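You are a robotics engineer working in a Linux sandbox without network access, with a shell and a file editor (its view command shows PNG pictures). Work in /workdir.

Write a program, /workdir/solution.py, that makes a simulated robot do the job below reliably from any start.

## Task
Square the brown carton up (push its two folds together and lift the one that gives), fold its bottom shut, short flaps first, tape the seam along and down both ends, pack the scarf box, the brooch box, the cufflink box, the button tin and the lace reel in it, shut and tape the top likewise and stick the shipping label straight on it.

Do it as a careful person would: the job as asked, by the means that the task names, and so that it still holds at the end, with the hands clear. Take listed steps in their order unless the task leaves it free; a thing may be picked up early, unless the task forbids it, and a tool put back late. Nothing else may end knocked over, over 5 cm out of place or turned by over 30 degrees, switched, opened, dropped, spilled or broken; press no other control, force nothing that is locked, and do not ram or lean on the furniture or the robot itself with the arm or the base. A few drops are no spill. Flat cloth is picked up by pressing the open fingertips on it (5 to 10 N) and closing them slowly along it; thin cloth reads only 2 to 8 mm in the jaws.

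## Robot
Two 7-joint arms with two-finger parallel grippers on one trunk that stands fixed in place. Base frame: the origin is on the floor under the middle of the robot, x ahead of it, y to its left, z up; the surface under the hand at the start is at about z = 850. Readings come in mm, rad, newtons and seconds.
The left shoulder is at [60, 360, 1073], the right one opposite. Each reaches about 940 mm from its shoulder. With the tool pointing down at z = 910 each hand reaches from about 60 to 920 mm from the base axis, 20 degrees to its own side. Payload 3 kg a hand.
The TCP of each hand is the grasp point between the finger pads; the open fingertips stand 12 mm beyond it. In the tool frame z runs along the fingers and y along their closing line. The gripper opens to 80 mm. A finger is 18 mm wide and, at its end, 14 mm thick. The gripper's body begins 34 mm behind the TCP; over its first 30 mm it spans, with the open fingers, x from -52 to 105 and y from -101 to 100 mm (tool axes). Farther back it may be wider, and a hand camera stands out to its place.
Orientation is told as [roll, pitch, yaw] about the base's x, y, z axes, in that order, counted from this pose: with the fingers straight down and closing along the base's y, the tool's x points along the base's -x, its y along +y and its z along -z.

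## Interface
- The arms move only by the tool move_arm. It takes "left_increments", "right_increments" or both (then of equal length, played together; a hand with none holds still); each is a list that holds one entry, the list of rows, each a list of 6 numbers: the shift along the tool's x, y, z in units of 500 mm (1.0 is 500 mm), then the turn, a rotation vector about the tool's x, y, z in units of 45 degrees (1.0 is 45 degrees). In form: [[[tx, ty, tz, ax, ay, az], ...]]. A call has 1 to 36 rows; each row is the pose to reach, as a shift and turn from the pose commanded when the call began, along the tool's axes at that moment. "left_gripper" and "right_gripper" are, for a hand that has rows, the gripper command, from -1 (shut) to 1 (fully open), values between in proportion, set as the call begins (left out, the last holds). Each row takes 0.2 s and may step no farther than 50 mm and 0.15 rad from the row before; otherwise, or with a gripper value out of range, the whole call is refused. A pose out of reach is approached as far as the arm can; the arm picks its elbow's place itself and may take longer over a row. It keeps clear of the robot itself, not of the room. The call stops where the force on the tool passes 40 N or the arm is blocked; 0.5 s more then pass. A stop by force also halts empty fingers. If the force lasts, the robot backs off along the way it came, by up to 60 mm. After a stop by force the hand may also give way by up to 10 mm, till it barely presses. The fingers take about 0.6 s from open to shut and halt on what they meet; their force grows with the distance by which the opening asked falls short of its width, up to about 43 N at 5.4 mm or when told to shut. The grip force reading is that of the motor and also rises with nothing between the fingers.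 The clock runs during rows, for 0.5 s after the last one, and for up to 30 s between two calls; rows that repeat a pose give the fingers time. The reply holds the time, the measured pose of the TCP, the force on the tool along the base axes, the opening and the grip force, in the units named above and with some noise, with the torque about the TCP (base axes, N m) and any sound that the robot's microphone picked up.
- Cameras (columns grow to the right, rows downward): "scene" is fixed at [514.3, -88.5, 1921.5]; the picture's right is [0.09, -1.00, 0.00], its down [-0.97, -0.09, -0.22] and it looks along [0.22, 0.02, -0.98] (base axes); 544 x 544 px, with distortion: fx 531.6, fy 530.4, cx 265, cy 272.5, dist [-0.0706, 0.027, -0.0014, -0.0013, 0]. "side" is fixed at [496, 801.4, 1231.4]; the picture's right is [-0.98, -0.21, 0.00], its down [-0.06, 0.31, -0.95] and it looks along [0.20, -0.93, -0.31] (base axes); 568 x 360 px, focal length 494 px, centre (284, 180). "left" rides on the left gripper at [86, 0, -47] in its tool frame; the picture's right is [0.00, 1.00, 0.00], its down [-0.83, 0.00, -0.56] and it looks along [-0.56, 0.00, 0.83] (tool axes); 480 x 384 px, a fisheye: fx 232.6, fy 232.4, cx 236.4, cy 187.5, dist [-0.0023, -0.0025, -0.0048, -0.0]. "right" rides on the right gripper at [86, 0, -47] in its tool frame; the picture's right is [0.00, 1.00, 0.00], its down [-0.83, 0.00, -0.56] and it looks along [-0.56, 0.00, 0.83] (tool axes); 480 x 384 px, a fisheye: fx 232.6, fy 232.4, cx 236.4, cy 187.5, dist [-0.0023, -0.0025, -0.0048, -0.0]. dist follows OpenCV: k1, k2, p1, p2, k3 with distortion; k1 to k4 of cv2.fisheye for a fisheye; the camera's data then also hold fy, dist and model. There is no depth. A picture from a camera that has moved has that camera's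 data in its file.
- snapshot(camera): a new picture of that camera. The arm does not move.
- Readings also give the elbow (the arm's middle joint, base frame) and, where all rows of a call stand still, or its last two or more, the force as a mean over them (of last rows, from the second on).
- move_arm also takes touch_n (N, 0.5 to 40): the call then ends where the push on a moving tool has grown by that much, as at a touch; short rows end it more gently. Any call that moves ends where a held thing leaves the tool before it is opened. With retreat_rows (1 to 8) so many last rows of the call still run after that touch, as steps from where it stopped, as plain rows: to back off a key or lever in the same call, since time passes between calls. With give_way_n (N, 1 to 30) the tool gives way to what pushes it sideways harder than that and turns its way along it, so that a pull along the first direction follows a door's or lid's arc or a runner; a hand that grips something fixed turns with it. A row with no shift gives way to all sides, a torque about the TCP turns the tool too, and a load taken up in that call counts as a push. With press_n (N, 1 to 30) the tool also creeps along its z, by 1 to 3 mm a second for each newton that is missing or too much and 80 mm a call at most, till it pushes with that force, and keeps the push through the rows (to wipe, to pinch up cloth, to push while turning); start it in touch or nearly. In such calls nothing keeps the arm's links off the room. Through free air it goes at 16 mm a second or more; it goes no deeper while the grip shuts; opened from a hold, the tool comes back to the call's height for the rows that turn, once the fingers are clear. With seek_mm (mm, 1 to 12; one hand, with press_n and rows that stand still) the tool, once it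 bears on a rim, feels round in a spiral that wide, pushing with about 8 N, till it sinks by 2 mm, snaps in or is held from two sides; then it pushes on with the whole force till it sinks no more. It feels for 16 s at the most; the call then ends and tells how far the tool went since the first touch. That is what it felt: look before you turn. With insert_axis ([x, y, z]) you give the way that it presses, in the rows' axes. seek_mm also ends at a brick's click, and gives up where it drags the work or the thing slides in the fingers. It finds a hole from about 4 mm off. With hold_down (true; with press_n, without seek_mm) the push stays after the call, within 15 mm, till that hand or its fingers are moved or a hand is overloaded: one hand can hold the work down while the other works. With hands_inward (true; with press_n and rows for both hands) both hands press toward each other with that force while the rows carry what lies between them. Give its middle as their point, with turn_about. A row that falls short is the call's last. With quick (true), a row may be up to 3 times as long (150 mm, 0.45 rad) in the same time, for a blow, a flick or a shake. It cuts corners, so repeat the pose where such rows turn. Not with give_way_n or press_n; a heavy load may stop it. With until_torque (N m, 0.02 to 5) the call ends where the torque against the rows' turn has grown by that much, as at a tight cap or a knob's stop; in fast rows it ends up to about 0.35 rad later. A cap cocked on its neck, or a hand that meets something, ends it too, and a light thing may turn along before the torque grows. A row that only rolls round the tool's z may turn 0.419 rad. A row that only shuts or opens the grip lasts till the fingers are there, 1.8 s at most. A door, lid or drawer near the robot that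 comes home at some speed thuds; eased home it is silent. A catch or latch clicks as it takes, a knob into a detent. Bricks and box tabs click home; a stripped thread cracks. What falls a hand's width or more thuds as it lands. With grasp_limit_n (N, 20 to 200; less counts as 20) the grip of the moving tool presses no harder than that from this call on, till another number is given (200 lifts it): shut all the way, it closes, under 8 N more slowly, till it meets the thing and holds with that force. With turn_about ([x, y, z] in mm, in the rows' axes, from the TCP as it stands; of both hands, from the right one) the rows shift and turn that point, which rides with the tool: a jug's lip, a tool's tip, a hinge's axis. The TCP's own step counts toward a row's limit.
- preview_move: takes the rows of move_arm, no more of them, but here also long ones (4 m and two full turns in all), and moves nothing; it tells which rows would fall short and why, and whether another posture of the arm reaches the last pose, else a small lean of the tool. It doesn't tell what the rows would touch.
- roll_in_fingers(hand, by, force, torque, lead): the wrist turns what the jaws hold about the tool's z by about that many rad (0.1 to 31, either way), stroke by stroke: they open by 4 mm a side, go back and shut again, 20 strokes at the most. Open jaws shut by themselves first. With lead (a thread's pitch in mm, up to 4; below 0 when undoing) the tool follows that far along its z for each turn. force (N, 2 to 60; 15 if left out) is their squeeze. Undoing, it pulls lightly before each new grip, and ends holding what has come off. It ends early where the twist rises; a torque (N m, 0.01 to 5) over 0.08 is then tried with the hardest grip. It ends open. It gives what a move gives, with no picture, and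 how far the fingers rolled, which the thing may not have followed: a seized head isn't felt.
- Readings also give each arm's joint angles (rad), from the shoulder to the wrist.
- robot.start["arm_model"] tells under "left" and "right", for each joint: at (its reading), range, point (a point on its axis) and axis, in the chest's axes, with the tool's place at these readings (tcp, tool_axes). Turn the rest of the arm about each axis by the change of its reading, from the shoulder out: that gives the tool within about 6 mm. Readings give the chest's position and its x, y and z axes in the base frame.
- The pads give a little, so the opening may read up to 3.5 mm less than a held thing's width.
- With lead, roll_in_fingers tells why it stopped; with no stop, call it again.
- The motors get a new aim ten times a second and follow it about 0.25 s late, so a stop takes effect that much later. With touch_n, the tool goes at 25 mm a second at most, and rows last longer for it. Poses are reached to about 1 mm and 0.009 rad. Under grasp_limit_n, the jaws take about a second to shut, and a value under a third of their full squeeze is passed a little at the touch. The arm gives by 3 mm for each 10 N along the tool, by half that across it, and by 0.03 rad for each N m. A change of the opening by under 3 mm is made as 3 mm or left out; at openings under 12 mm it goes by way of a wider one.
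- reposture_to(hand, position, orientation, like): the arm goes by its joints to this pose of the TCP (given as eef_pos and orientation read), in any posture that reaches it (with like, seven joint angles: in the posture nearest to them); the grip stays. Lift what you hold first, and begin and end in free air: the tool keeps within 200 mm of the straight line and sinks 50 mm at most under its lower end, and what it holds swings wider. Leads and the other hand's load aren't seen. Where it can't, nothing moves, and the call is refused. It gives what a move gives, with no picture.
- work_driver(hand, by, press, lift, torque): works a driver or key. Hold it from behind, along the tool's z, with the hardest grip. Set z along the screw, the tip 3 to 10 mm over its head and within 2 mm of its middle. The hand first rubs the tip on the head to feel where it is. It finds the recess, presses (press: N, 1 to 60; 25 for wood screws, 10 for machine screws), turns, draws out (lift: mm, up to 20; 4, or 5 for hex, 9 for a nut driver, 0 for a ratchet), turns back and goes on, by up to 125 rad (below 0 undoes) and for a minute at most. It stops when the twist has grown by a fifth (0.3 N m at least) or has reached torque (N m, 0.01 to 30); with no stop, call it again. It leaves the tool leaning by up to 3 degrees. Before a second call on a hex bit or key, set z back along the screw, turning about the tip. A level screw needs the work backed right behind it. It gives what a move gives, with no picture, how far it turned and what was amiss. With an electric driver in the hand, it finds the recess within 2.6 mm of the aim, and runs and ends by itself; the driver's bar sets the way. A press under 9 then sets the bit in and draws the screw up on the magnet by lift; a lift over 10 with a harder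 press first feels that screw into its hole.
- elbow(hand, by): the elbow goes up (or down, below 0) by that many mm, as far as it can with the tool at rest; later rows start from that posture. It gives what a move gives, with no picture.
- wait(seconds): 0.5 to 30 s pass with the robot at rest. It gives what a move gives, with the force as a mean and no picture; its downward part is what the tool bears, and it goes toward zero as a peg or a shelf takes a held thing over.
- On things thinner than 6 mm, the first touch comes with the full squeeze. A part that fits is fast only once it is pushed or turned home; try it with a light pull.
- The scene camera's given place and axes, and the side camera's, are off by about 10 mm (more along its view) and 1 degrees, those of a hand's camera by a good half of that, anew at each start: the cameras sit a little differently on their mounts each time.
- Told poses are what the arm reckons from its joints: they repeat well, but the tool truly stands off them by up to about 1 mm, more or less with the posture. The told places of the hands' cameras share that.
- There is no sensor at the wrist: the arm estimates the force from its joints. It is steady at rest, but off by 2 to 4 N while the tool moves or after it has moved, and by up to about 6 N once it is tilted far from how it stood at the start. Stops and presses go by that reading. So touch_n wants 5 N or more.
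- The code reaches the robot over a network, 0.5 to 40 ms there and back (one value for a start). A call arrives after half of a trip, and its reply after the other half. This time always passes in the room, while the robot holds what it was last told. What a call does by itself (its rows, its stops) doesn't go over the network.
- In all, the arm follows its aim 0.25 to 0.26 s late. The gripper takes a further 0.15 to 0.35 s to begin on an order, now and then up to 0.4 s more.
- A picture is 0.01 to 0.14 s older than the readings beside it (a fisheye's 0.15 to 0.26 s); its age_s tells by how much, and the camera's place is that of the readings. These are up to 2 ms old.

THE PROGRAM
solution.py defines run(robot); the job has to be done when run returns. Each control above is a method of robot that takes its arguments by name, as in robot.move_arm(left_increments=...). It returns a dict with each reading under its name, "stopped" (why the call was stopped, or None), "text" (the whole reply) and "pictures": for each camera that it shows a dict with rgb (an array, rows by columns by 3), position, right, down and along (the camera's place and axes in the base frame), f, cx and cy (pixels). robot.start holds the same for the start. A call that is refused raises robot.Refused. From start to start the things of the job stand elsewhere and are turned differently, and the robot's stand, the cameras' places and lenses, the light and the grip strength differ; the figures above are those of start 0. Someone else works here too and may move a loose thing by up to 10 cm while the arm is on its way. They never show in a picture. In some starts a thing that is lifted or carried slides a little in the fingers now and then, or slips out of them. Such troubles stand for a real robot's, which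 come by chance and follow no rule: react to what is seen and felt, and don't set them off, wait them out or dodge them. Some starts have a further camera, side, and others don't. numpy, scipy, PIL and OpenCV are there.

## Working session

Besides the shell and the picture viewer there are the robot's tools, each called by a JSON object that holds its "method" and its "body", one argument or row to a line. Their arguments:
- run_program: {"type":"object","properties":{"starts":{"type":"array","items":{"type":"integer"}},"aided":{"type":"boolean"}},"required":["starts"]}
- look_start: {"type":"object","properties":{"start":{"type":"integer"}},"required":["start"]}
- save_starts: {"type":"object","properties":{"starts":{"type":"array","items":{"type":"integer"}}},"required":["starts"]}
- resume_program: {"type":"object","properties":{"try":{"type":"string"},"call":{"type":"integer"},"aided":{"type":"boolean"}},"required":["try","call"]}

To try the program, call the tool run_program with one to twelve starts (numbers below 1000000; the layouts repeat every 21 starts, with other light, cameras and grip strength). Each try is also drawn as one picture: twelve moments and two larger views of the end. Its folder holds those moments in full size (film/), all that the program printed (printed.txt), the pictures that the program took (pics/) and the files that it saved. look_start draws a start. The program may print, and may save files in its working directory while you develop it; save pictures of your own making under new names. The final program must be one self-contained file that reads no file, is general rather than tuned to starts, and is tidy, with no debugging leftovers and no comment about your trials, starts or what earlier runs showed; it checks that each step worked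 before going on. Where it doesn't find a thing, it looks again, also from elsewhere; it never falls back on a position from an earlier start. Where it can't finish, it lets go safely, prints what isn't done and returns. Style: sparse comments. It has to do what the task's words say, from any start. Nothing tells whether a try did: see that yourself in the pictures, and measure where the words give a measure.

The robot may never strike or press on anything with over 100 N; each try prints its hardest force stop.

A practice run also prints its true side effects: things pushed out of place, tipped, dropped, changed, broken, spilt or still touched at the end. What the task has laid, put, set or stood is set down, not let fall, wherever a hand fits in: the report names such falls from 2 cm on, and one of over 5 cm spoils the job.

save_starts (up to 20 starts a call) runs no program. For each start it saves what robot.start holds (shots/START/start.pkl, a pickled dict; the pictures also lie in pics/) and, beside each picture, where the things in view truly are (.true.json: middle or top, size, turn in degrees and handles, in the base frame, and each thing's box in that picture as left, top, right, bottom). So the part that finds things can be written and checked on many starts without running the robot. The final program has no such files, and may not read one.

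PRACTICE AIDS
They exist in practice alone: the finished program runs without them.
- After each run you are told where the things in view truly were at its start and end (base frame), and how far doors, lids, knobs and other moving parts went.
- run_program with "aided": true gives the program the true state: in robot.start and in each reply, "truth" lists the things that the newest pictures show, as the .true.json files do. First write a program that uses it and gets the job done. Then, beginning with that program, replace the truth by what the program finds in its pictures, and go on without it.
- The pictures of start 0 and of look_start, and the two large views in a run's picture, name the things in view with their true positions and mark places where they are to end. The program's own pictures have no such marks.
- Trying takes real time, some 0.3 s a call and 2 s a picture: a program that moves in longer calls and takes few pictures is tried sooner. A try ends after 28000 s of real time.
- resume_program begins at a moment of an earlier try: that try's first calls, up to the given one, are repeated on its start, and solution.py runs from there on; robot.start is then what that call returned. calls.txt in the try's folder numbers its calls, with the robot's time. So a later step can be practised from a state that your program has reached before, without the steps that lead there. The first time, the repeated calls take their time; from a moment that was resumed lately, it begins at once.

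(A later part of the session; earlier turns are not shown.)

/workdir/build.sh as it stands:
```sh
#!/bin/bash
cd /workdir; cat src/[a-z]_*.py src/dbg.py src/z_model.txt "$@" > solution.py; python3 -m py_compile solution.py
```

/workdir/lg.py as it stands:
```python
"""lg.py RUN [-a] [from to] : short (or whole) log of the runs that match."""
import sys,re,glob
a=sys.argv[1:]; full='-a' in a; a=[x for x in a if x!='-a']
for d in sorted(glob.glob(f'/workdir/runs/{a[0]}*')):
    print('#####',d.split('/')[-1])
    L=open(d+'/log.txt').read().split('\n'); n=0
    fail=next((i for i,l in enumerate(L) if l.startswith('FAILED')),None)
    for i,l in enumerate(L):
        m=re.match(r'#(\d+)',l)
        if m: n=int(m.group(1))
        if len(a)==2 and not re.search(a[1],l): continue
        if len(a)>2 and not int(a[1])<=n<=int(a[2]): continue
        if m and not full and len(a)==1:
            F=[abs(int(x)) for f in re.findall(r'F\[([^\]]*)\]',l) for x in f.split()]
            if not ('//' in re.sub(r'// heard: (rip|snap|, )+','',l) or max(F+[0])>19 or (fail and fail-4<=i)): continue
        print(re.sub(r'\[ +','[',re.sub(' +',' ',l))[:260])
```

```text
truly, at the start (base frame, mm): brown carton middle [735.0, -85.0, 852.0], turned -106.0 degrees; scarf box middle [646.0, 304.0, 872.0], turned 36.0 degrees; brown carton inside top [692.0, -73.0, 928.0], turned -106.0 degrees; brooch box middle [657.0, 207.0, 871.0], turned 36.0 degrees; cufflink box middle [735.0, 263.0, 873.0], turned 36.0 degrees; button tin middle [706.0, 140.0, 873.0], turned 36.0 degrees; lace reel middle [784.0, 197.0, 873.0], turned 36.0 degrees; shipping label middle [871.0, -429.0, 925.0], turned -84.0 degrees; brown carton back bottom flap middle [608.0, -204.0, 861.0], turned to 0.0 degrees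 (shut 90.0, open 0.0); brown carton right bottom flap middle [602.0, -239.0, 854.0], turned to -0.0 degrees (shut 90.0, open 0.0); brown carton back wall middle [693.0, -229.0, 861.0], turned to 178.0 degrees (shut 90.0, open 0.0); order board middle [696.0, 235.0, 854.0], turned 36.0 degrees; brown carton back top flap middle [779.0, -254.0, 861.0], turned to 0.0 degrees (shut 90.0, open 0.0); brown carton front bottom flap middle [650.0, -60.0, 852.0], turned to 0.0 degrees (shut 90.0, open 0.0); skein middle [680.0, 460.0, 867.0], turned 110.0 degrees; brown carton left bottom flap middle [664.0, -28.0, 858.0], turned to 0.0 degrees (shut 90.0, open 0.0)
truly, at the end (base frame, mm): brown carton middle [654.0, -130.0, 902.0], turned 170.0 degrees; scarf box middle [666.0, -73.0, 868.0], turned 80.0 degrees; brown carton inside top [666.0, -55.0, 858.0], turned 170.0 degrees; brooch box middle [662.0, -100.0, 895.0], turned 80.0 degrees; cufflink box middle [670.0, -47.0, 897.0], turned 80.0 degrees; button tin middle [661.0, -101.0, 923.0], turned 76.0 degrees; lace reel middle [668.0, -47.0, 927.0], turned 65.0 degrees; shipping label middle [658.0, -83.0, 955.0], turned -100.0 degrees; brown carton back top flap middle [671.0, -16.0, 953.0], turned to 90.2 degrees (shut 90.0, open 0.0); order board middle [696.0, 235.0, 854.0], turned 36.0 degrees; brown carton back wall middle [677.0, 21.0, 903.0], turned to 90.8 degrees (shut 90.0, open 0.0); brown carton front top flap middle [660.0, -93.0, 953.0], turned to 90.2 degrees (shut 90.0, open 0.0); brown carton right top flap middle [593.0, -42.0, 949.0], turned to 89.9 degrees (shut 90.0, open 0.0); brown carton left top flap middle [738.0, -67.0, 949.0], turned to 89.9 degrees (shut 90.0, open 0.0); brown carton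 right wall middle [555.0, -36.0, 903.0], turned to 89.2 degrees (shut 90.0, open 0.0); brown carton back bottom flap middle [671.0, -16.0, 852.0], turned to 89.9 degrees (shut 90.0, open 0.0)
truly, parts that move: brown carton back bottom flap turns from 90 (shut) to 0 (open) degrees: 0 at the start, -67.5 to 90.3 on the way, 89.9 at the end; brown carton right bottom flap turns from 90 (shut) to 0 (open) degrees: -0 at the start, -0 to 124 on the way, 89.7 at the end; brown carton back wall turns from 90 (shut) to 0 (open) degrees: 178 at the start, 45 to 178 on the way, 90.8 at the end; brown carton back top flap turns from 90 (shut) to 0 (open) degrees: 0 at the start, -82.5 to 90.3 on the way, 90.2 at the end; brown carton front bottom flap turns from 90 (shut) to 0 (open) degrees: 0 at the start, -67.7 to 90.3 on the way, 89.9 at the end; brown carton left bottom flap turns from 90 (shut) to 0 (open) degrees: 0 at the start, -0.3 to 113.2 on the way, 89.7 at the end; brown carton left wall turns from 90 (shut) to 0 (open) degrees: 2 at the start, 2 to 135 on the way, 89.2 at the end; brown carton right wall turns from 90 (shut) to 0 (open) degrees: 2 at the start, 2 to 135 on the way, 89.2 at the end
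The carton is packed, taped and labelled.

start 65: the program ran to its end; ended at 835 s after 407 calls; force stops 0; side effects: none; picture: runs/081_start65/film.png
truly, at the start (base frame, mm): brown carton middle [715.0, -14.0, 852.0], turned -95.0 degrees; scarf box middle [686.0, 278.0, 872.0], turned 83.0 degrees; brown carton inside top [671.0, -11.0, 928.0], turned -95.0 degrees; brooch box middle [764.0, 220.0, 871.0], turned 83.0 degrees; cufflink box middle [776.0, 315.0, 873.0], turned 83.0 degrees; button tin middle [847.0, 210.0, 873.0], turned 83.0 degrees; lace reel middle [858.0, 305.0, 873.0], turned 83.0 degrees; shipping label middle [984.0, -318.0, 925.0], turned -89.0 degrees; brown carton back bottom flap middle [615.0, -157.0, 861.0], turned to 0.0 degrees (shut 90.0, open 0.0); brown carton back wall middle [703.0, -164.0, 861.0], turned to 178.0 degrees (shut 90.0, open 0.0); brown carton front bottom flap middle [627.0, -7.0, 852.0], turned to 0.0 degrees (shut 90.0, open 0.0); brown carton back top flap middle [792.0, -171.0, 861.0], turned to 0.0 degrees (shut 90.0, open 0.0); brown carton left bottom flap middle [633.0, 27.0, 858.0], turned to 0.0 degrees (shut 90.0, open 0.0); brown carton left wall middle [718.0, 21.0, 858.0], turned to 2.0 degrees (shut 90.0, open 0.0); order board middle [770.0, 268.0, 854.0], turned 83.0 degrees; brown carton front top flap middle [804.0, -21.0, 852.0], turned to 0.0 degrees (shut 90.0, open 0.0)
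truly, at the end (base frame, mm): brown carton middle [677.0, -116.0, 902.0], turned 170.0 degrees; scarf box middle [687.0, -57.0, 868.0], turned 80.0 degrees; brown carton inside top [691.0, -41.0, 858.0], turned 170.0 degrees; brooch box middle [683.0, -87.0, 895.0], turned 80.0 degrees; cufflink box middle [692.0, -30.0, 897.0], turned 80.0 degrees; button tin middle [682.0, -86.0, 923.0], turned 68.0 degrees; lace reel middle [689.0, -29.0, 927.0], turned 94.0 degrees; shipping label middle [681.0, -67.0, 955.0], turned -101.0 degrees; brown carton back top flap middle [696.0, -2.0, 953.0], turned to 90.2 degrees (shut 90.0, open 0.0); order board middle [770.0, 268.0, 854.0], turned 83.0 degrees; brown carton back wall middle [703.0, 35.0, 903.0], turned to 90.6 degrees (shut 90.0, open 0.0); brown carton right top flap middle [618.0, -27.0, 949.0], turned to 89.9 degrees (shut 90.0, open 0.0); brown carton front top flap middle [684.0, -79.0, 953.0], turned to 90.2 degrees (shut 90.0, open 0.0); brown carton left top flap middle [763.0, -54.0, 949.0], turned to 89.9 degrees (shut 90.0, open 0.0); brown carton back bottom flap middle [696.0, -2.0, 852.0], turned to 89.8 degrees (shut 90.0, open 0.0); brown carton right wall middle [580.0, -20.0, 903.0], turned to 89.4 degrees (shut 90.0, open 0.0)
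truly, parts that move: brown carton back bottom flap turns from 90 (shut) to 0 (open) degrees: 0 at the start, -68 to 90.3 on the way, 89.8 at the end; brown carton back wall turns from 90 (shut) to 0 (open) degrees: 178 at the start, 45 to 178 on the way, 90.6 at the end; brown carton front bottom flap turns from 90 (shut) to 0 (open) degrees: 0 at the start, -67.5 to 90.3 on the way, 89.8 at the end; brown carton back top flap turns from 90 (shut) to 0 (open) degrees: 0 at the start, -83.2 to 90.3 on the way, 90.2 at the end; brown carton left bottom flap turns from 90 (shut) to 0 (open) degrees: 0 at the start, -0.2 to 110.4 on the way, 89.7 at the end; brown carton left wall turns from 90 (shut) to 0 (open) degrees: 2 at the start, 2 to 135 on the way, 89.4 at the end; brown carton front top flap turns from 90 (shut) to 0 (open) degrees: 0 at the start, -103.7 to 90.3 on the way, 90.2 at the end; brown carton left top flap turns from 90 (shut) to 0 (open) degrees: 0 at the start, 0 to 124.3 on the way, 89.9 at the end
The carton is packed, taped and labelled.

start 66: the program ran to its end; ended at 829 s after 401 calls; force stops 0; side effects: none; picture: runs/081_start66/film.png
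truly, at the start (base frame, mm): brown carton middle [681.0, -115.0, 852.0], turned -95.0 degrees; scarf box middle [782.0, 151.0, 872.0], turned -132.0 degrees; brown carton inside top [637.0, -112.0, 928.0], turned -95.0 degrees; brooch box middle [751.0, 243.0, 871.0], turned -132.0 degrees; cufflink box middle [687.0, 172.0, 873.0], turned -132.0 degrees; button tin middle [689.0, 299.0, 873.0], turned -132.0 degrees; lace reel middle [625.0, 227.0, 873.0], turned -132.0 degrees; shipping label middle [938.0, -439.0, 925.0], turned -97.0 degrees; order board middle [719.0, 207.0, 854.0], turned -132.0 degrees; brown carton back wall middle [669.0, -265.0, 861.0], turned to 178.0 degrees (shut 90.0, open 0.0); brown carton back bottom flap middle [581.0, -258.0, 861.0], turned to 0.0 degrees (shut 90.0, open 0.0); brown carton right wall middle [667.0, -300.0, 854.0], turned to 2.0 degrees (shut 90.0, open 0.0); brown carton right bottom flap middle [582.0, -293.0, 854.0], turned to -0.0 degrees (shut 90.0, open 0.0); brown carton back top flap middle [758.0, -272.0, 861.0], turned to 0.0 degrees (shut 90.0, open 0.0); brown carton right top flap middle [751.0, -307.0, 854.0], turned to -0.0 degrees (shut 90.0, open 0.0); brown carton front bottom flap middle [593.0, -108.0, 852.0], turned to 0.0 degrees (shut 90.0, open 0.0)
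truly, at the end (base frame, mm): brown carton middle [658.0, -154.0, 902.0], turned 170.0 degrees; scarf box middle [668.0, -95.0, 868.0], turned -100.0 degrees; brown carton inside top [671.0, -79.0, 858.0], turned 170.0 degrees; brooch box middle [665.0, -124.0, 895.0], turned -100.0 degrees; cufflink box middle [675.0, -68.0, 897.0], turned -100.0 degrees; button tin middle [666.0, -124.0, 923.0], turned -91.0 degrees; lace reel middle [675.0, -69.0, 927.0], turned -101.0 degrees; shipping label middle [660.0, -105.0, 955.0], turned -99.0 degrees; brown carton back top flap middle [676.0, -40.0, 953.0], turned to 90.2 degrees (shut 90.0, open 0.0); order board middle [719.0, 207.0, 854.0], turned -132.0 degrees; brown carton front top flap middle [665.0, -117.0, 953.0], turned to 90.2 degrees (shut 90.0, open 0.0); brown carton back wall middle [682.0, -3.0, 903.0], turned to 90.8 degrees (shut 90.0, open 0.0); brown carton right top flap middle [598.0, -66.0, 949.0], turned to 89.9 degrees (shut 90.0, open 0.0); brown carton left top flap middle [743.0, -92.0, 949.0], turned to 89.9 degrees (shut 90.0, open 0.0); brown carton right wall middle [560.0, -60.0, 903.0], turned to 89.2 degrees (shut 90.0, open 0.0); brown carton back bottom flap middle [676.0, -40.0, 852.0], turned to 89.9 degrees (shut 90.0, open 0.0)
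truly, parts that move: brown carton back wall turns from 90 (shut) to 0 (open) degrees: 178 at the start, 45 to 178 on the way, 90.8 at the end; brown carton back bottom flap turns from 90 (shut) to 0 (open) degrees: 0 at the start, -68 to 90.3 on the way, 89.9 at the end; brown carton right wall turns from 90 (shut) to 0 (open) degrees: 2 at the start, 2 to 135 on the way, 89.2 at the end; brown carton right bottom flap turns from 90 (shut) to 0 (open) degrees: -0 at the start, -0 to 120 on the way, 89.7 at the end; brown carton back top flap turns from 90 (shut) to 0 (open) degrees: 0 at the start, -82.4 to 90.3 on the way, 90.2 at the end; brown carton right top flap turns from 90 (shut) to 0 (open) degrees: -0 at the start, -0 to 118.4 on the way, 89.9 at the end; brown carton front bottom flap turns from 90 (shut) to 0 (open) degrees: 0 at the start, -67.5 to 90.3 on the way, 89.9 at the end; brown carton left wall turns from 90 (shut) to 0 (open) degrees: 2 at the start, 2 to 135 on the way, 89.2 at the end
The carton is packed, taped and labelled.

start 67: the program ran to its end; ended at 825 s after 400 calls; force stops 0; side effects: none; picture: runs/081_start67/film.png
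truly, at the start (base frame, mm): brown carton middle [692.0, -41.0, 852.0], turned -63.0 degrees; scarf box middle [743.0, 366.0, 872.0], turned -18.0 degrees; brown carton inside top [652.0, -61.0, 928.0], turned -63.0 degrees; brooch box middle [671.0, 299.0, 871.0], turned -18.0 degrees; cufflink box middle [763.0, 271.0, 873.0], turned -18.0 degrees; button tin middle [646.0, 220.0, 873.0], turned -18.0 degrees; lace reel middle [738.0, 191.0, 873.0], turned -18.0 degrees; shipping label middle [880.0, -378.0, 925.0], turned -90.0 degrees; brown carton left bottom flap middle [601.0, -48.0, 858.0], turned to 0.0 degrees (shut 90.0, open 0.0); brown carton front bottom flap middle [613.0, -81.0, 852.0], turned to 0.0 degrees (shut 90.0, open 0.0); brown carton back bottom flap middle [680.0, -215.0, 861.0], turned to 0.0 degrees (shut 90.0, open 0.0); order board middle [717.0, 285.0, 854.0], turned -18.0 degrees; brown carton left wall middle [676.0, -10.0, 858.0], turned to 2.0 degrees (shut 90.0, open 0.0); brown carton right bottom flap middle [700.0, -245.0, 854.0], turned to -0.0 degrees (shut 90.0, open 0.0); brown carton back wall middle [760.0, -175.0, 861.0], turned to 178.0 degrees (shut 90.0, open 0.0); brown carton left top flap middle [752.0, 28.0, 858.0], turned to 0.0 degrees (shut 90.0, open 0.0)
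truly, at the end (base frame, mm): brown carton middle [652.0, -116.0, 902.0], turned 169.0 degrees; scarf box middle [665.0, -57.0, 868.0], turned 79.0 degrees; brown carton inside top [666.0, -41.0, 858.0], turned 169.0 degrees; brooch box middle [659.0, -85.0, 895.0], turned -11.0 degrees; cufflink box middle [671.0, -28.0, 897.0], turned -11.0 degrees; button tin middle [658.0, -84.0, 923.0], turned 21.0 degrees; lace reel middle [667.0, -29.0, 927.0], turned 11.0 degrees; shipping label middle [661.0, -67.0, 955.0], turned -101.0 degrees; brown carton back top flap middle [673.0, -3.0, 953.0], turned to 90.2 degrees (shut 90.0, open 0.0); order board middle [717.0, 285.0, 854.0], turned -17.0 degrees; brown carton back wall middle [680.0, 35.0, 903.0], turned to 90.4 degrees (shut 90.0, open 0.0); brown carton front top flap middle [659.0, -79.0, 953.0], turned to 90.2 degrees (shut 90.0, open 0.0); brown carton right top flap middle [594.0, -26.0, 949.0], turned to 89.9 degrees (shut 90.0, open 0.0); brown carton left top flap middle [738.0, -55.0, 949.0], turned to 89.9 degrees (shut 90.0, open 0.0); brown carton back bottom flap middle [673.0, -2.0, 852.0], turned to 89.9 degrees (shut 90.0, open 0.0); brown carton right wall middle [556.0, -19.0, 903.0], turned to 89.6 degrees (shut 90.0, open 0.0)
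truly, parts that move: brown carton left bottom flap turns from 90 (shut) to 0 (open) degrees: 0 at the start, 0 to 114 on the way, 89.7 at the end; brown carton front bottom flap turns from 90 (shut) to 0 (open) degrees: 0 at the start, -67.7 to 90.3 on the way, 89.9 at the end; brown carton back bottom flap turns from 90 (shut) to 0 (open) degrees: 0 at the start, -68 to 90.3 on the way, 89.9 at the end; brown carton left wall turns from 90 (shut) to 0 (open) degrees: 2 at the start, 2 to 135 on the way, 89.6 at the end; brown carton right bottom flap turns from 90 (shut) to 0 (open) degrees: -0 at the start, -0 to 121.2 on the way, 89.7 at the end; brown carton back wall turns from 90 (shut) to 0 (open) degrees: 178 at the start, 45 to 178 on the way, 90.4 at the end; brown carton left top flap turns from 90 (shut) to 0 (open) degrees: 0 at the start, 0 to 121.9 on the way, 89.9 at the end; brown carton front top flap turns from 90 (shut) to 0 (open) degrees: 0 at the start, -104.9 to 90.3 on the way, 90.2 at the end
The carton is packed, taped and labelled.

start 68: the program ran to its end; ended at 815 s after 400 calls; force stops 0; side effects: none; picture: runs/081_start68/film.png
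truly, at the start (base frame, mm): brown carton middle [722.0, -47.0, 852.0], turned -94.0 degrees; scarf box middle [768.0, 333.0, 872.0], turned -44.0 degrees; brown carton inside top [677.0, -44.0, 928.0], turned -94.0 degrees; brooch box middle [674.0, 305.0, 871.0], turned -44.0 degrees; cufflink box middle [744.0, 239.0, 873.0], turned -44.0 degrees; button tin middle [617.0, 245.0, 873.0], turned -44.0 degrees; lace reel middle [686.0, 179.0, 873.0], turned -44.0 degrees; shipping label middle [865.0, -373.0, 925.0], turned -93.0 degrees; brown carton back bottom flap middle [623.0, -191.0, 861.0], turned to 0.0 degrees (shut 90.0, open 0.0); brown carton right bottom flap middle [625.0, -226.0, 854.0], turned to -0.0 degrees (shut 90.0, open 0.0); brown carton back wall middle [712.0, -197.0, 861.0], turned to 178.0 degrees (shut 90.0, open 0.0); brown carton right wall middle [709.0, -232.0, 854.0], turned to 2.0 degrees (shut 90.0, open 0.0); brown carton back top flap middle [800.0, -203.0, 861.0], turned to 0.0 degrees (shut 90.0, open 0.0); brown carton right top flap middle [794.0, -238.0, 854.0], turned to -0.0 degrees (shut 90.0, open 0.0); order board middle [709.0, 272.0, 854.0], turned -44.0 degrees; brown carton front bottom flap middle [633.0, -41.0, 852.0], turned to 0.0 degrees (shut 90.0, open 0.0)
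truly, at the end (base frame, mm): brown carton middle [660.0, -117.0, 902.0], turned 170.0 degrees; scarf box middle [671.0, -57.0, 868.0], turned 80.0 degrees; brown carton inside top [674.0, -41.0, 858.0], turned 170.0 degrees; brooch box middle [666.0, -85.0, 895.0], turned -10.0 degrees; cufflink box middle [675.0, -30.0, 897.0], turned -10.0 degrees; button tin middle [665.0, -86.0, 923.0], turned -4.0 degrees; lace reel middle [675.0, -30.0, 927.0], turned -12.0 degrees; shipping label middle [664.0, -67.0, 955.0], turned -99.0 degrees; brown carton back top flap middle [679.0, -3.0, 953.0], turned to 90.2 degrees (shut 90.0, open 0.0); order board middle [709.0, 272.0, 854.0], turned -44.0 degrees; brown carton back wall middle [686.0, 35.0, 903.0], turned to 90.7 degrees (shut 90.0, open 0.0); brown carton front top flap middle [667.0, -79.0, 953.0], turned to 90.2 degrees (shut 90.0, open 0.0); brown carton right top flap middle [601.0, -28.0, 949.0], turned to 89.9 degrees (shut 90.0, open 0.0); brown carton left top flap middle [745.0, -54.0, 949.0], turned to 89.9 degrees (shut 90.0, open 0.0); brown carton back bottom flap middle [679.0, -3.0, 852.0], turned to 89.9 degrees (shut 90.0, open 0.0); brown carton right wall middle [563.0, -21.0, 903.0], turned to 89.3 degrees (shut 90.0, open 0.0)
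truly, parts that move: brown carton back bottom flap turns from 90 (shut) to 0 (open) degrees: 0 at the start, -67.6 to 90.3 on the way, 89.9 at the end; brown carton right bottom flap turns from 90 (shut) to 0 (open) degrees: -0 at the start, -0 to 118.6 on the way, 89.7 at the end; brown carton back wall turns from 90 (shut) to 0 (open) degrees: 178 at the start, 45 to 178 on the way, 90.7 at the end; brown carton right wall turns from 90 (shut) to 0 (open) degrees: 2 at the start, 2 to 135 on the way, 89.3 at the end; brown carton back top flap turns from 90 (shut) to 0 (open) degrees: 0 at the start, -81.4 to 90.3 on the way, 90.2 at the end; brown carton right top flap turns from 90 (shut) to 0 (open) degrees: -0 at the start, -0 to 119.6 on the way, 89.9 at the end; brown carton front bottom flap turns from 90 (shut) to 0 (open) degrees: 0 at the start, -67.7 to 90.3 on the way, 89.9 at the end; brown carton left bottom flap turns from 90 (shut) to 0 (open) degrees: 0 at the start, -0.1 to 111 on the way, 89.7 at the end
The carton is packed, taped and labelled.

start 69: the program ran to its end; ended at 818 s after 400 calls; force stops 0; side effects: none; picture: runs/081_start69/film.png
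truly, at the start (base frame, mm): brown carton middle [725.0, -89.0, 852.0], turned -83.0 degrees; scarf box middle [711.0, 286.0, 872.0], turned 16.0 degrees; brown carton inside top [681.0, -95.0, 928.0], turned -83.0 degrees; brooch box middle [687.0, 191.0, 871.0], turned 16.0 degrees; cufflink box middle [780.0, 217.0, 873.0], turned 16.0 degrees; button tin middle [710.0, 111.0, 873.0], turned 16.0 degrees; lace reel middle [802.0, 137.0, 873.0], turned 16.0 degrees; shipping label middle [874.0, -426.0, 925.0], turned -91.0 degrees; brown carton back bottom flap middle [656.0, -249.0, 861.0], turned to 0.0 degrees (shut 90.0, open 0.0); brown carton right bottom flap middle [664.0, -283.0, 854.0], turned to -0.0 degrees (shut 90.0, open 0.0); brown carton back wall middle [744.0, -238.0, 861.0], turned to 178.0 degrees (shut 90.0, open 0.0); brown carton right wall middle [748.0, -273.0, 854.0], turned to 2.0 degrees (shut 90.0, open 0.0); brown carton front bottom flap middle [637.0, -100.0, 852.0], turned to 0.0 degrees (shut 90.0, open 0.0); brown carton left bottom flap middle [636.0, -65.0, 858.0], turned to 0.0 degrees (shut 90.0, open 0.0); order board middle [734.0, 204.0, 854.0], turned 16.0 degrees; brown carton back top flap middle [832.0, -227.0, 861.0], turned to 0.0 degrees (shut 90.0, open 0.0)
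truly, at the end (base frame, mm): brown carton middle [658.0, -148.0, 902.0], turned 170.0 degrees; scarf box middle [669.0, -89.0, 868.0], turned 81.0 degrees; brown carton inside top [671.0, -72.0, 858.0], turned 170.0 degrees; brooch box middle [663.0, -119.0, 895.0], turned -10.0 degrees; cufflink box middle [674.0, -61.0, 897.0], turned 80.0 degrees; button tin middle [664.0, -118.0, 923.0], turned 56.0 degrees; lace reel middle [673.0, -64.0, 927.0], turned 46.0 degrees; shipping label middle [662.0, -100.0, 955.0], turned -100.0 degrees; brown carton back top flap middle [676.0, -34.0, 953.0], turned to 90.2 degrees (shut 90.0, open 0.0); order board middle [734.0, 204.0, 854.0], turned 16.0 degrees; brown carton front top flap middle [664.0, -111.0, 953.0], turned to 90.2 degrees (shut 90.0, open 0.0); brown carton back wall middle [683.0, 4.0, 903.0], turned to 90.8 degrees (shut 90.0, open 0.0); brown carton right top flap middle [598.0, -59.0, 949.0], turned to 89.9 degrees (shut 90.0, open 0.0); brown carton left top flap middle [743.0, -86.0, 949.0], turned to 89.9 degrees (shut 90.0, open 0.0); brown carton right wall middle [560.0, -52.0, 903.0], turned to 89.2 degrees (shut 90.0, open 0.0); brown carton back bottom flap middle [676.0, -34.0, 852.0], turned to 89.9 degrees (shut 90.0, open 0.0)
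truly, parts that move: brown carton back bottom flap turns from 90 (shut) to 0 (open) degrees: 0 at the start, -67.3 to 90.3 on the way, 89.9 at the end; brown carton right bottom flap turns from 90 (shut) to 0 (open) degrees: -0 at the start, -0 to 121.2 on the way, 89.7 at the end; brown carton back wall turns from 90 (shut) to 0 (open) degrees: 178 at the start, 45 to 178 on the way, 90.8 at the end; brown carton right wall turns from 90 (shut) to 0 (open) degrees: 2 at the start, 2 to 135 on the way, 89.2 at the end; brown carton front bottom flap turns from 90 (shut) to 0 (open) degrees: 0 at the start, -67.5 to 90.3 on the way, 89.9 at the end; brown carton left bottom flap turns from 90 (shut) to 0 (open) degrees: 0 at the start, 0 to 110.9 on the way, 89.7 at the end; brown carton back top flap turns from 90 (shut) to 0 (open) degrees: 0 at the start, -80.8 to 90.3 on the way, 90.2 at the end; brown carton left wall turns from 90 (shut) to 0 (open) degrees: 2 at the start, 2 to 135 on the way, 89.2 at the end
The carton is packed, taped and labelled.
```

View /workdir/runs/081_start63/film.png

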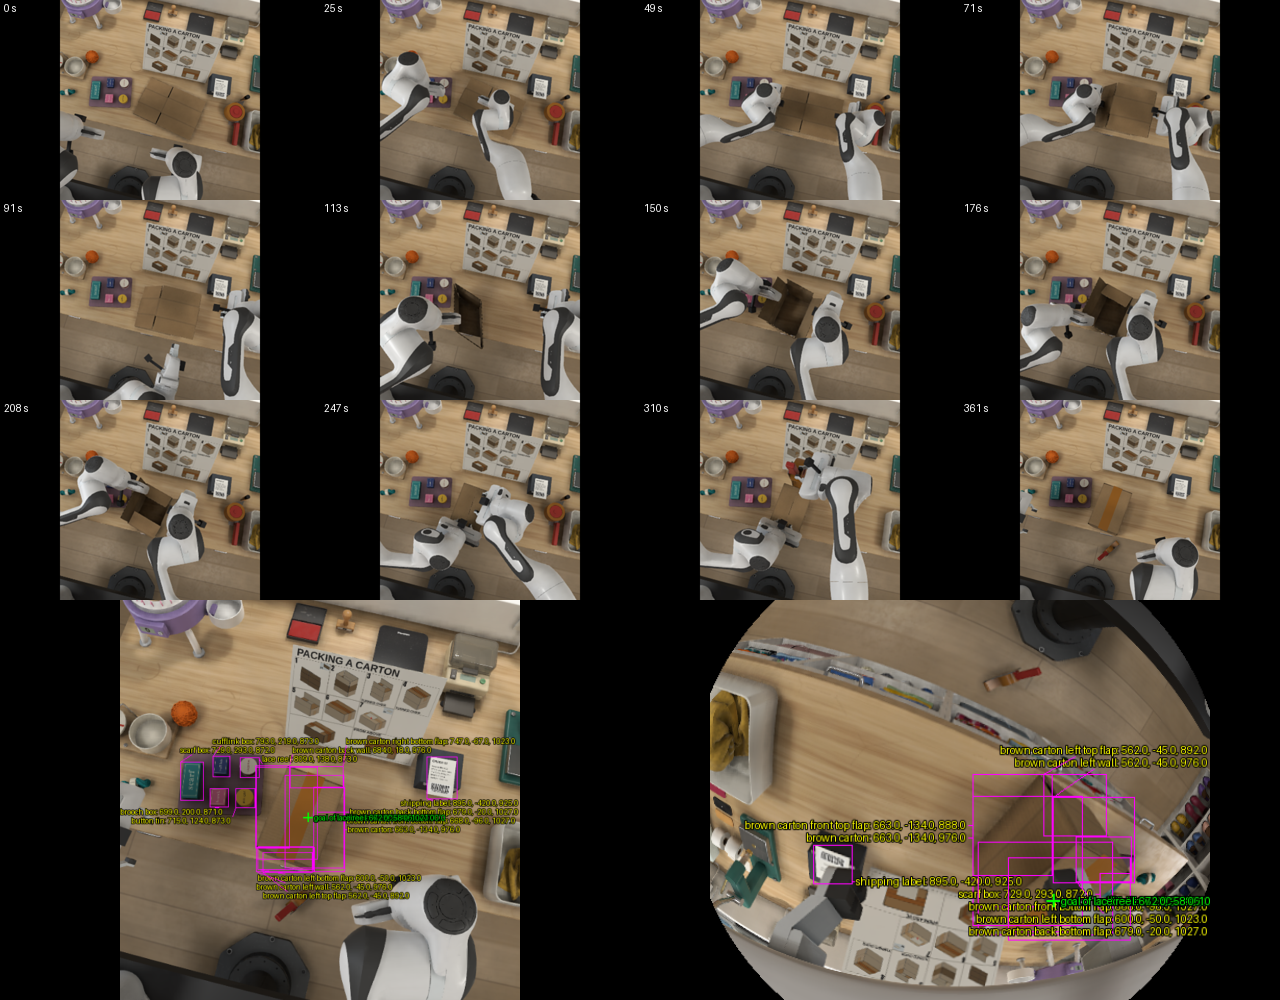

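```bash
cd /workdir; ls runs/081_start63 runs/081_start63/pics runs/081_start63/film | head -90 | tr '\n' ' '; sed -n '150,175p' runs/081_start63/calls.txt | cut -c1-220
```

```text
runs/081_start63: calls.txt film film.png pics printed.txt solution.py  runs/081_start63/film: 00_0s.png 01_25s.png 02_49s.png 03_71s.png 04_91s.png 05_113s.png 06_150s.png 07_176s.png 08_208s.png 09_247s.png 10_310s.png 11_361s.png  runs/081_start63/pics: 000_left.json 000_left.png 000_right.json 000_right.png 000_scene.json 000_scene.png 000_side.json 000_side.png 006_left.json 006_left.png 007_right.json 007_right.png 009_left.json 009_left.png 010_right.json 010_right.png 012_left.json 012_left.png 013_right.json 013_right.png 016_left.json 016_left.png 017_right.json 017_right.png 019_left.json 019_left.png 020_right.json 020_right.png 028_right.json 028_right.png 036_right.json 036_right.png 051_left.json 051_left.png 053_right.json 053_right.png 073_left.json 073_left.png 074_right.json 074_right.png 135_right.json 135_right.png 154_right.json 154_right.png 157_right.json 157_right.png 198_right.json 198_right.png 200_right.json 200_right.png 203_right.json 203_right.png 150 303.7 s move_arm
151 305.5 s move_arm
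152 309.6 s move_arm
153 312.9 s move_arm
154 316.2 s move_arm
155 321.2 s move_arm
156 322.9 s move_arm
157 328.0 s move_arm
158 331.0 s move_arm
159 332.3 s move_arm
160 334.4 s move_arm
161 335.3 s move_arm
162 339.2 s reposture_to
163 341.8 s move_arm
164 341.8 s snapshot
165 344.1 s move_arm
166 344.1 s snapshot
167 347.0 s move_arm
168 347.0 s snapshot
169 349.1 s move_arm
170 353.7 s move_arm
171 355.0 s move_arm
172 361.1 s move_arm
```

```bash
cd /workdir && cp solution.py final_v1.py && sed -n '128,163p' runs/081_start63/calls.txt | tr '\n' ';'; echo; python3 lg.py 080_start42 -a 125 152 | cut -c1-210; echo 'FIRST, LAST = 0, 3' > /tmp/l3.py; ./build.sh /tmp/l3.py
```

```text
128 257.6 s snapshot;129 259.3 s move_arm;130 261.0 s move_arm;131 262.9 s move_arm;132 267.6 s move_arm;133 270.1 s move_arm;134 271.6 s move_arm;135 273.0 s move_arm;136 274.7 s move_arm;137 276.0 s move_arm;138 283.6 s move_arm;139 284.3 s move_arm;140 285.8 s move_arm;141 286.7 s elbow;142 287.4 s move_arm;143 289.1 s move_arm;144 292.9 s move_arm;145 294.1 s move_arm;146 295.4 s move_arm;147 297.1 s move_arm;148 301.1 s move_arm;149 302.4 s move_arm;150 303.7 s move_arm;151 305.5 s move_arm;152 309.6 s move_arm;153 312.9 s move_arm;154 316.2 s move_arm;155 321.2 s move_arm;156 322.9 s move_arm;157 328.0 s move_arm;158 331.0 s move_arm;159 332.3 s move_arm;160 334.4 s move_arm;161 335.3 s move_arm;162 339.2 s reposture_to;163 341.8 s move_arm;
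##### 080_start42
#125 254s grip_handle:973 |l [588 -48 1045] F[0 0 12] w45.8 |r [704 -563 902] F[-1 2 1] w21.6 g44 :: W89 b[90 90 88 89] t[-1 - - -] at [670 -62 977] -9
#126 259s drag_gun:980 |l [588 -48 1045] F[0 0 12] w45.8 |r [619 -497 902] F[0 0 1] w21.6 :: W89 b[90 90 88 89] t[-1 - - -] at [671 -62 976] -9
#127 261s drag_gun:981 |l [588 -48 1045] F[0 0 13] w45.8 |r [619 -497 903] F[1 0 0] w44.6 :: W89 b[90 90 88 89] t[-1 - - -] at [670 -62 977] -9
#128 263s take_gun:998 |l [588 -48 1045] F[0 0 11] w45.8 |r [619 -497 891] F[-1 -1 1] w44.6 :: W89 b[90 90 88 89] t[-1 - - -] at [670 -62 976] -9
#129 264s grip_handle:973 |l [588 -48 1045] F[0 -1 11] w45.8 |r [618 -497 878] F[0 0 3] w44.6 :: W89 b[90 90 88 89] t[-1 - - -] at [670 -62 977] -9
#130 266s grip_handle:973 |l [588 -48 1045] F[0 -1 11] w45.8 |r [619 -497 878] F[0 0 1] w21.9 g44 :: W89 b[90 90 88 89] t[-1 - - -] at [670 -62 977] -9
#131 268s take_gun:1001 |l [589 -48 1045] F[-1 -2 12] w45.8 |r [618 -497 907] F[1 1 -5] w22.1 :: W89 b[90 90 88 89] t[-1 - - -] at [671 -62 976] -9
#132 275s tape_seam:1071 |l [588 -48 1045] F[1 -1 11] w45.8 |r [820 -83 1233] F[3 -1 -4] w22.1 :: W89 b[90 90 89 89] t[-1 - - -] at [671 -62 976] -9
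#133 276s tape_seam:1073 |l [588 -48 1044] F[1 0 14] w45.8 :: W89 t[-1 - - -] at [670 -62 977] -9
#134 277s tape_seam:1074 |l [588 -48 1044] F[0 -1 14] w45.8 |r [826 -84 1163] F[1 1 -2] w22.1 :: W89 t[-1 - - -] at [670 -62 977] -9
#135 278s tape_seam:1075 elbow |l [588 -48 1044] F[0 -1 14] w45.8 q[-0.5 0.9 1.5 2. -1.6 1.1 1.4] |r [827 -84 1163] F[2 1 -2] w22.1 q[0.1 0.7 0. 1.2 1.3 1.1 1.3] // right hand out of reach, approached as far as
#136 279s tape_end:1049 |l [588 -48 1044] F[0 -1 14] w45.8 |r [827 -84 1163] F[2 1 -2] w22.1 :: W89 t[-1 - - -] at [670 -62 977] -9
#137 281s tape_end:1050 |l [588 -48 1044] F[0 -1 15] w45.8 |r [807 -81 1163] F[6 0 -4] w22.1 :: W89 t[-1 - - -] at [670 -62 977] -9
#138 284s tape_end:1052 |l [586 -49 1044] F[-3 2 15] w45.8 |r [802 -81 1215] F[7 1 -5] w22.1 // heard: rip, rip :: W89 t[-1 - - -] at [669 -62 978] -9
#139 287s tape_seam:1077 |l [588 -48 1043] F[1 -1 15] w45.8 |r [762 -74 1228] F[5 0 1] w22.1 // heard: rip :: W89 t[-1 - - -] at [669 -62 976] -9
#140 291s tape_seam:1078 |l [588 -48 1043] F[1 -1 15] w45.8 |r [656 -58 1225] F[3 1 6] w22.1 // heard: rip, rip :: W89 t[-1 - - -] at [669 -62 976] -9
#141 296s tape_seam:1081 |l [672 4 1065] F[-2 -2 3] w79.8 |r [657 -58 1225] F[2 1 6] w22.1 :: W89 at [670 -61 976] -9
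#142 298s tape_seam:1083 |l [672 3 1044] F[-3 -2 14] w79.6 :: W89 at [670 -61 976] -9
#143 303s tape_seam:1084 |l [672 4 1044] F[-3 -2 14] w79.6 |r [504 -34 1217] F[-1 0 0] w22.1 // heard: rip, rip, rip, rip :: W89 at [670 -61 976] -9
#144 306s tape_seam:1085 |l [672 4 1044] F[-3 -2 14] w79.6 |r [392 -18 1163] F[2 1 -5] w22.1 :: W89 at [670 -61 976] -9
#145 307s tape_end:1049 |l [672 4 1044] F[-4 -1 16] w79.6 |r [375 -16 1118] F[3 2 -3] w22.1 :: W89 at [670 -61 976] -9
#146 309s tape_end:1050 |l [674 4 1044] F[4 -2 14] w79.6 |r [393 -18 1118] F[-6 2 -2] w22.1 // heard: rip :: W89 at [672 -60 976] -8
#147 312s tape_end:1052 |l [674 4 1044] F[5 -2 14] w79.4 |r [396 -18 1070] F[-6 3 -2] w22.3 // heard: rip, rip :: W89 at [673 -60 976] -8
#148 313s tape_seam:1087 |l [674 4 1044] F[2 -1 14] w79.4 |r [381 -17 1077] F[4 0 -4] w22.3 :: W89 at [673 -60 976] -8
#149 317s tape_seam:1088 |l [674 4 1044] F[1 0 14] w79.4 |r [416 -224 1266] F[2 2 -3] w22.1 // heard: snap :: W89 at [672 -60 976] -8
#150 318s tape_seam:1089 |l [672 3 1105] F[-2 -1 2] w79.8 :: W89 at [672 -60 976] -8
#151 324s put_gun:1021 |r [620 -496 917] F[-2 1 -5] w22.1 :: W89 at [672 -60 976] -8
#152 326s put_gun:1022 |r [619 -497 878] F[-2 2 -5] w22.1 :: W89 at [672 -60 976] -8
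```

{"method": "run_program", "body": {
  "starts": [63],
  "aided": true
}}

```text
start 63: the program ran to its end; ended at 362 s after 170 calls; force stops 0; side effects: none; picture: runs/082_start63/film.png
truly, at the start (base frame, mm): brown carton middle [748.0, -86.0, 852.0], turned -102.0 degrees; scarf box middle [729.0, 293.0, 872.0], turned 11.0 degrees; brown carton inside top [705.0, -77.0, 928.0], turned -102.0 degrees; brooch box middle [698.0, 200.0, 871.0], turned 11.0 degrees; cufflink box middle [793.0, 219.0, 873.0], turned 11.0 degrees; button tin middle [715.0, 119.0, 873.0], turned 11.0 degrees; lace reel middle [809.0, 138.0, 873.0], turned 11.0 degrees; shipping label middle [895.0, -420.0, 925.0], turned -88.0 degrees; brown carton back bottom flap middle [630.0, -214.0, 861.0], turned to 0.0 degrees (shut 90.0, open 0.0); brown carton right bottom flap middle [626.0, -249.0, 854.0], turned to -0.0 degrees (shut 90.0, open 0.0); brown carton back wall middle [717.0, -233.0, 861.0], turned to 178.0 degrees (shut 90.0, open 0.0); brown carton front bottom flap middle [661.0, -68.0, 852.0], turned to 0.0 degrees (shut 90.0, open 0.0); brown carton left bottom flap middle [672.0, -34.0, 858.0], turned to 0.0 degrees (shut 90.0, open 0.0); brown carton left wall middle [756.0, -52.0, 858.0], turned to 2.0 degrees (shut 90.0, open 0.0); brown carton back top flap middle [804.0, -251.0, 861.0], turned to 0.0 degrees (shut 90.0, open 0.0); order board middle [746.0, 210.0, 854.0], turned 11.0 degrees
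truly, at the end (base frame, mm): brown carton middle [661.0, -135.0, 976.0], turned -6.0 degrees; scarf box middle [729.0, 293.0, 872.0], turned 11.0 degrees; brown carton inside top [669.0, -59.0, 1021.0], turned -6.0 degrees; brooch box middle [699.0, 200.0, 871.0], turned 11.0 degrees; cufflink box middle [793.0, 219.0, 873.0], turned 11.0 degrees; button tin middle [715.0, 125.0, 873.0], turned 13.0 degrees; lace reel middle [809.0, 138.0, 873.0], turned 11.0 degrees; shipping label middle [895.0, -420.0, 925.0], turned -88.0 degrees; brown carton front bottom flap middle [665.0, -97.0, 1027.0], turned to 90.3 degrees (shut 90.0, open 0.0); brown carton left bottom flap middle [597.0, -52.0, 1023.0], turned to 90.0 degrees (shut 90.0, open 0.0); brown carton back bottom flap middle [675.0, -21.0, 1027.0], turned to 90.3 degrees (shut 90.0, open 0.0); brown carton right bottom flap middle [744.0, -66.0, 1023.0], turned to 90.0 degrees (shut 90.0, open 0.0); brown carton left wall middle [559.0, -47.0, 976.0], turned to 89.1 degrees (shut 90.0, open 0.0); brown carton back wall middle [679.0, 17.0, 976.0], turned to 90.9 degrees (shut 90.0, open 0.0); brown carton right wall middle [781.0, -71.0, 976.0], turned to 89.1 degrees (shut 90.0, open 0.0); brown carton front top flap middle [661.0, -134.0, 888.0], turned to 1.5 degrees (shut 90.0, open 0.0)
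truly, parts that move: brown carton back bottom flap turns from 90 (shut) to 0 (open) degrees: 0 at the start, -67.6 to 90.3 on the way, 90.3 at the end; brown carton right bottom flap turns from 90 (shut) to 0 (open) degrees: -0 at the start, -0 to 119.7 on the way, 90 at the end; brown carton back wall turns from 90 (shut) to 0 (open) degrees: 178 at the start, 45 to 178 on the way, 90.9 at the end; brown carton front bottom flap turns from 90 (shut) to 0 (open) degrees: 0 at the start, -67.5 to 90.3 on the way, 90.3 at the end; brown carton left bottom flap turns from 90 (shut) to 0 (open) degrees: 0 at the start, -0.2 to 111.1 on the way, 90 at the end; brown carton left wall turns from 90 (shut) to 0 (open) degrees: 2 at the start, 2 to 135 on the way, 89.1 at the end; brown carton back top flap turns from 90 (shut) to 0 (open) degrees: 0 at the start, -0.3 to 1.8 on the way, 0.4 at the end; brown carton right wall turns from 90 (shut) to 0 (open) degrees: 2 at the start, 2 to 135 on the way, 89.1 at the end
```

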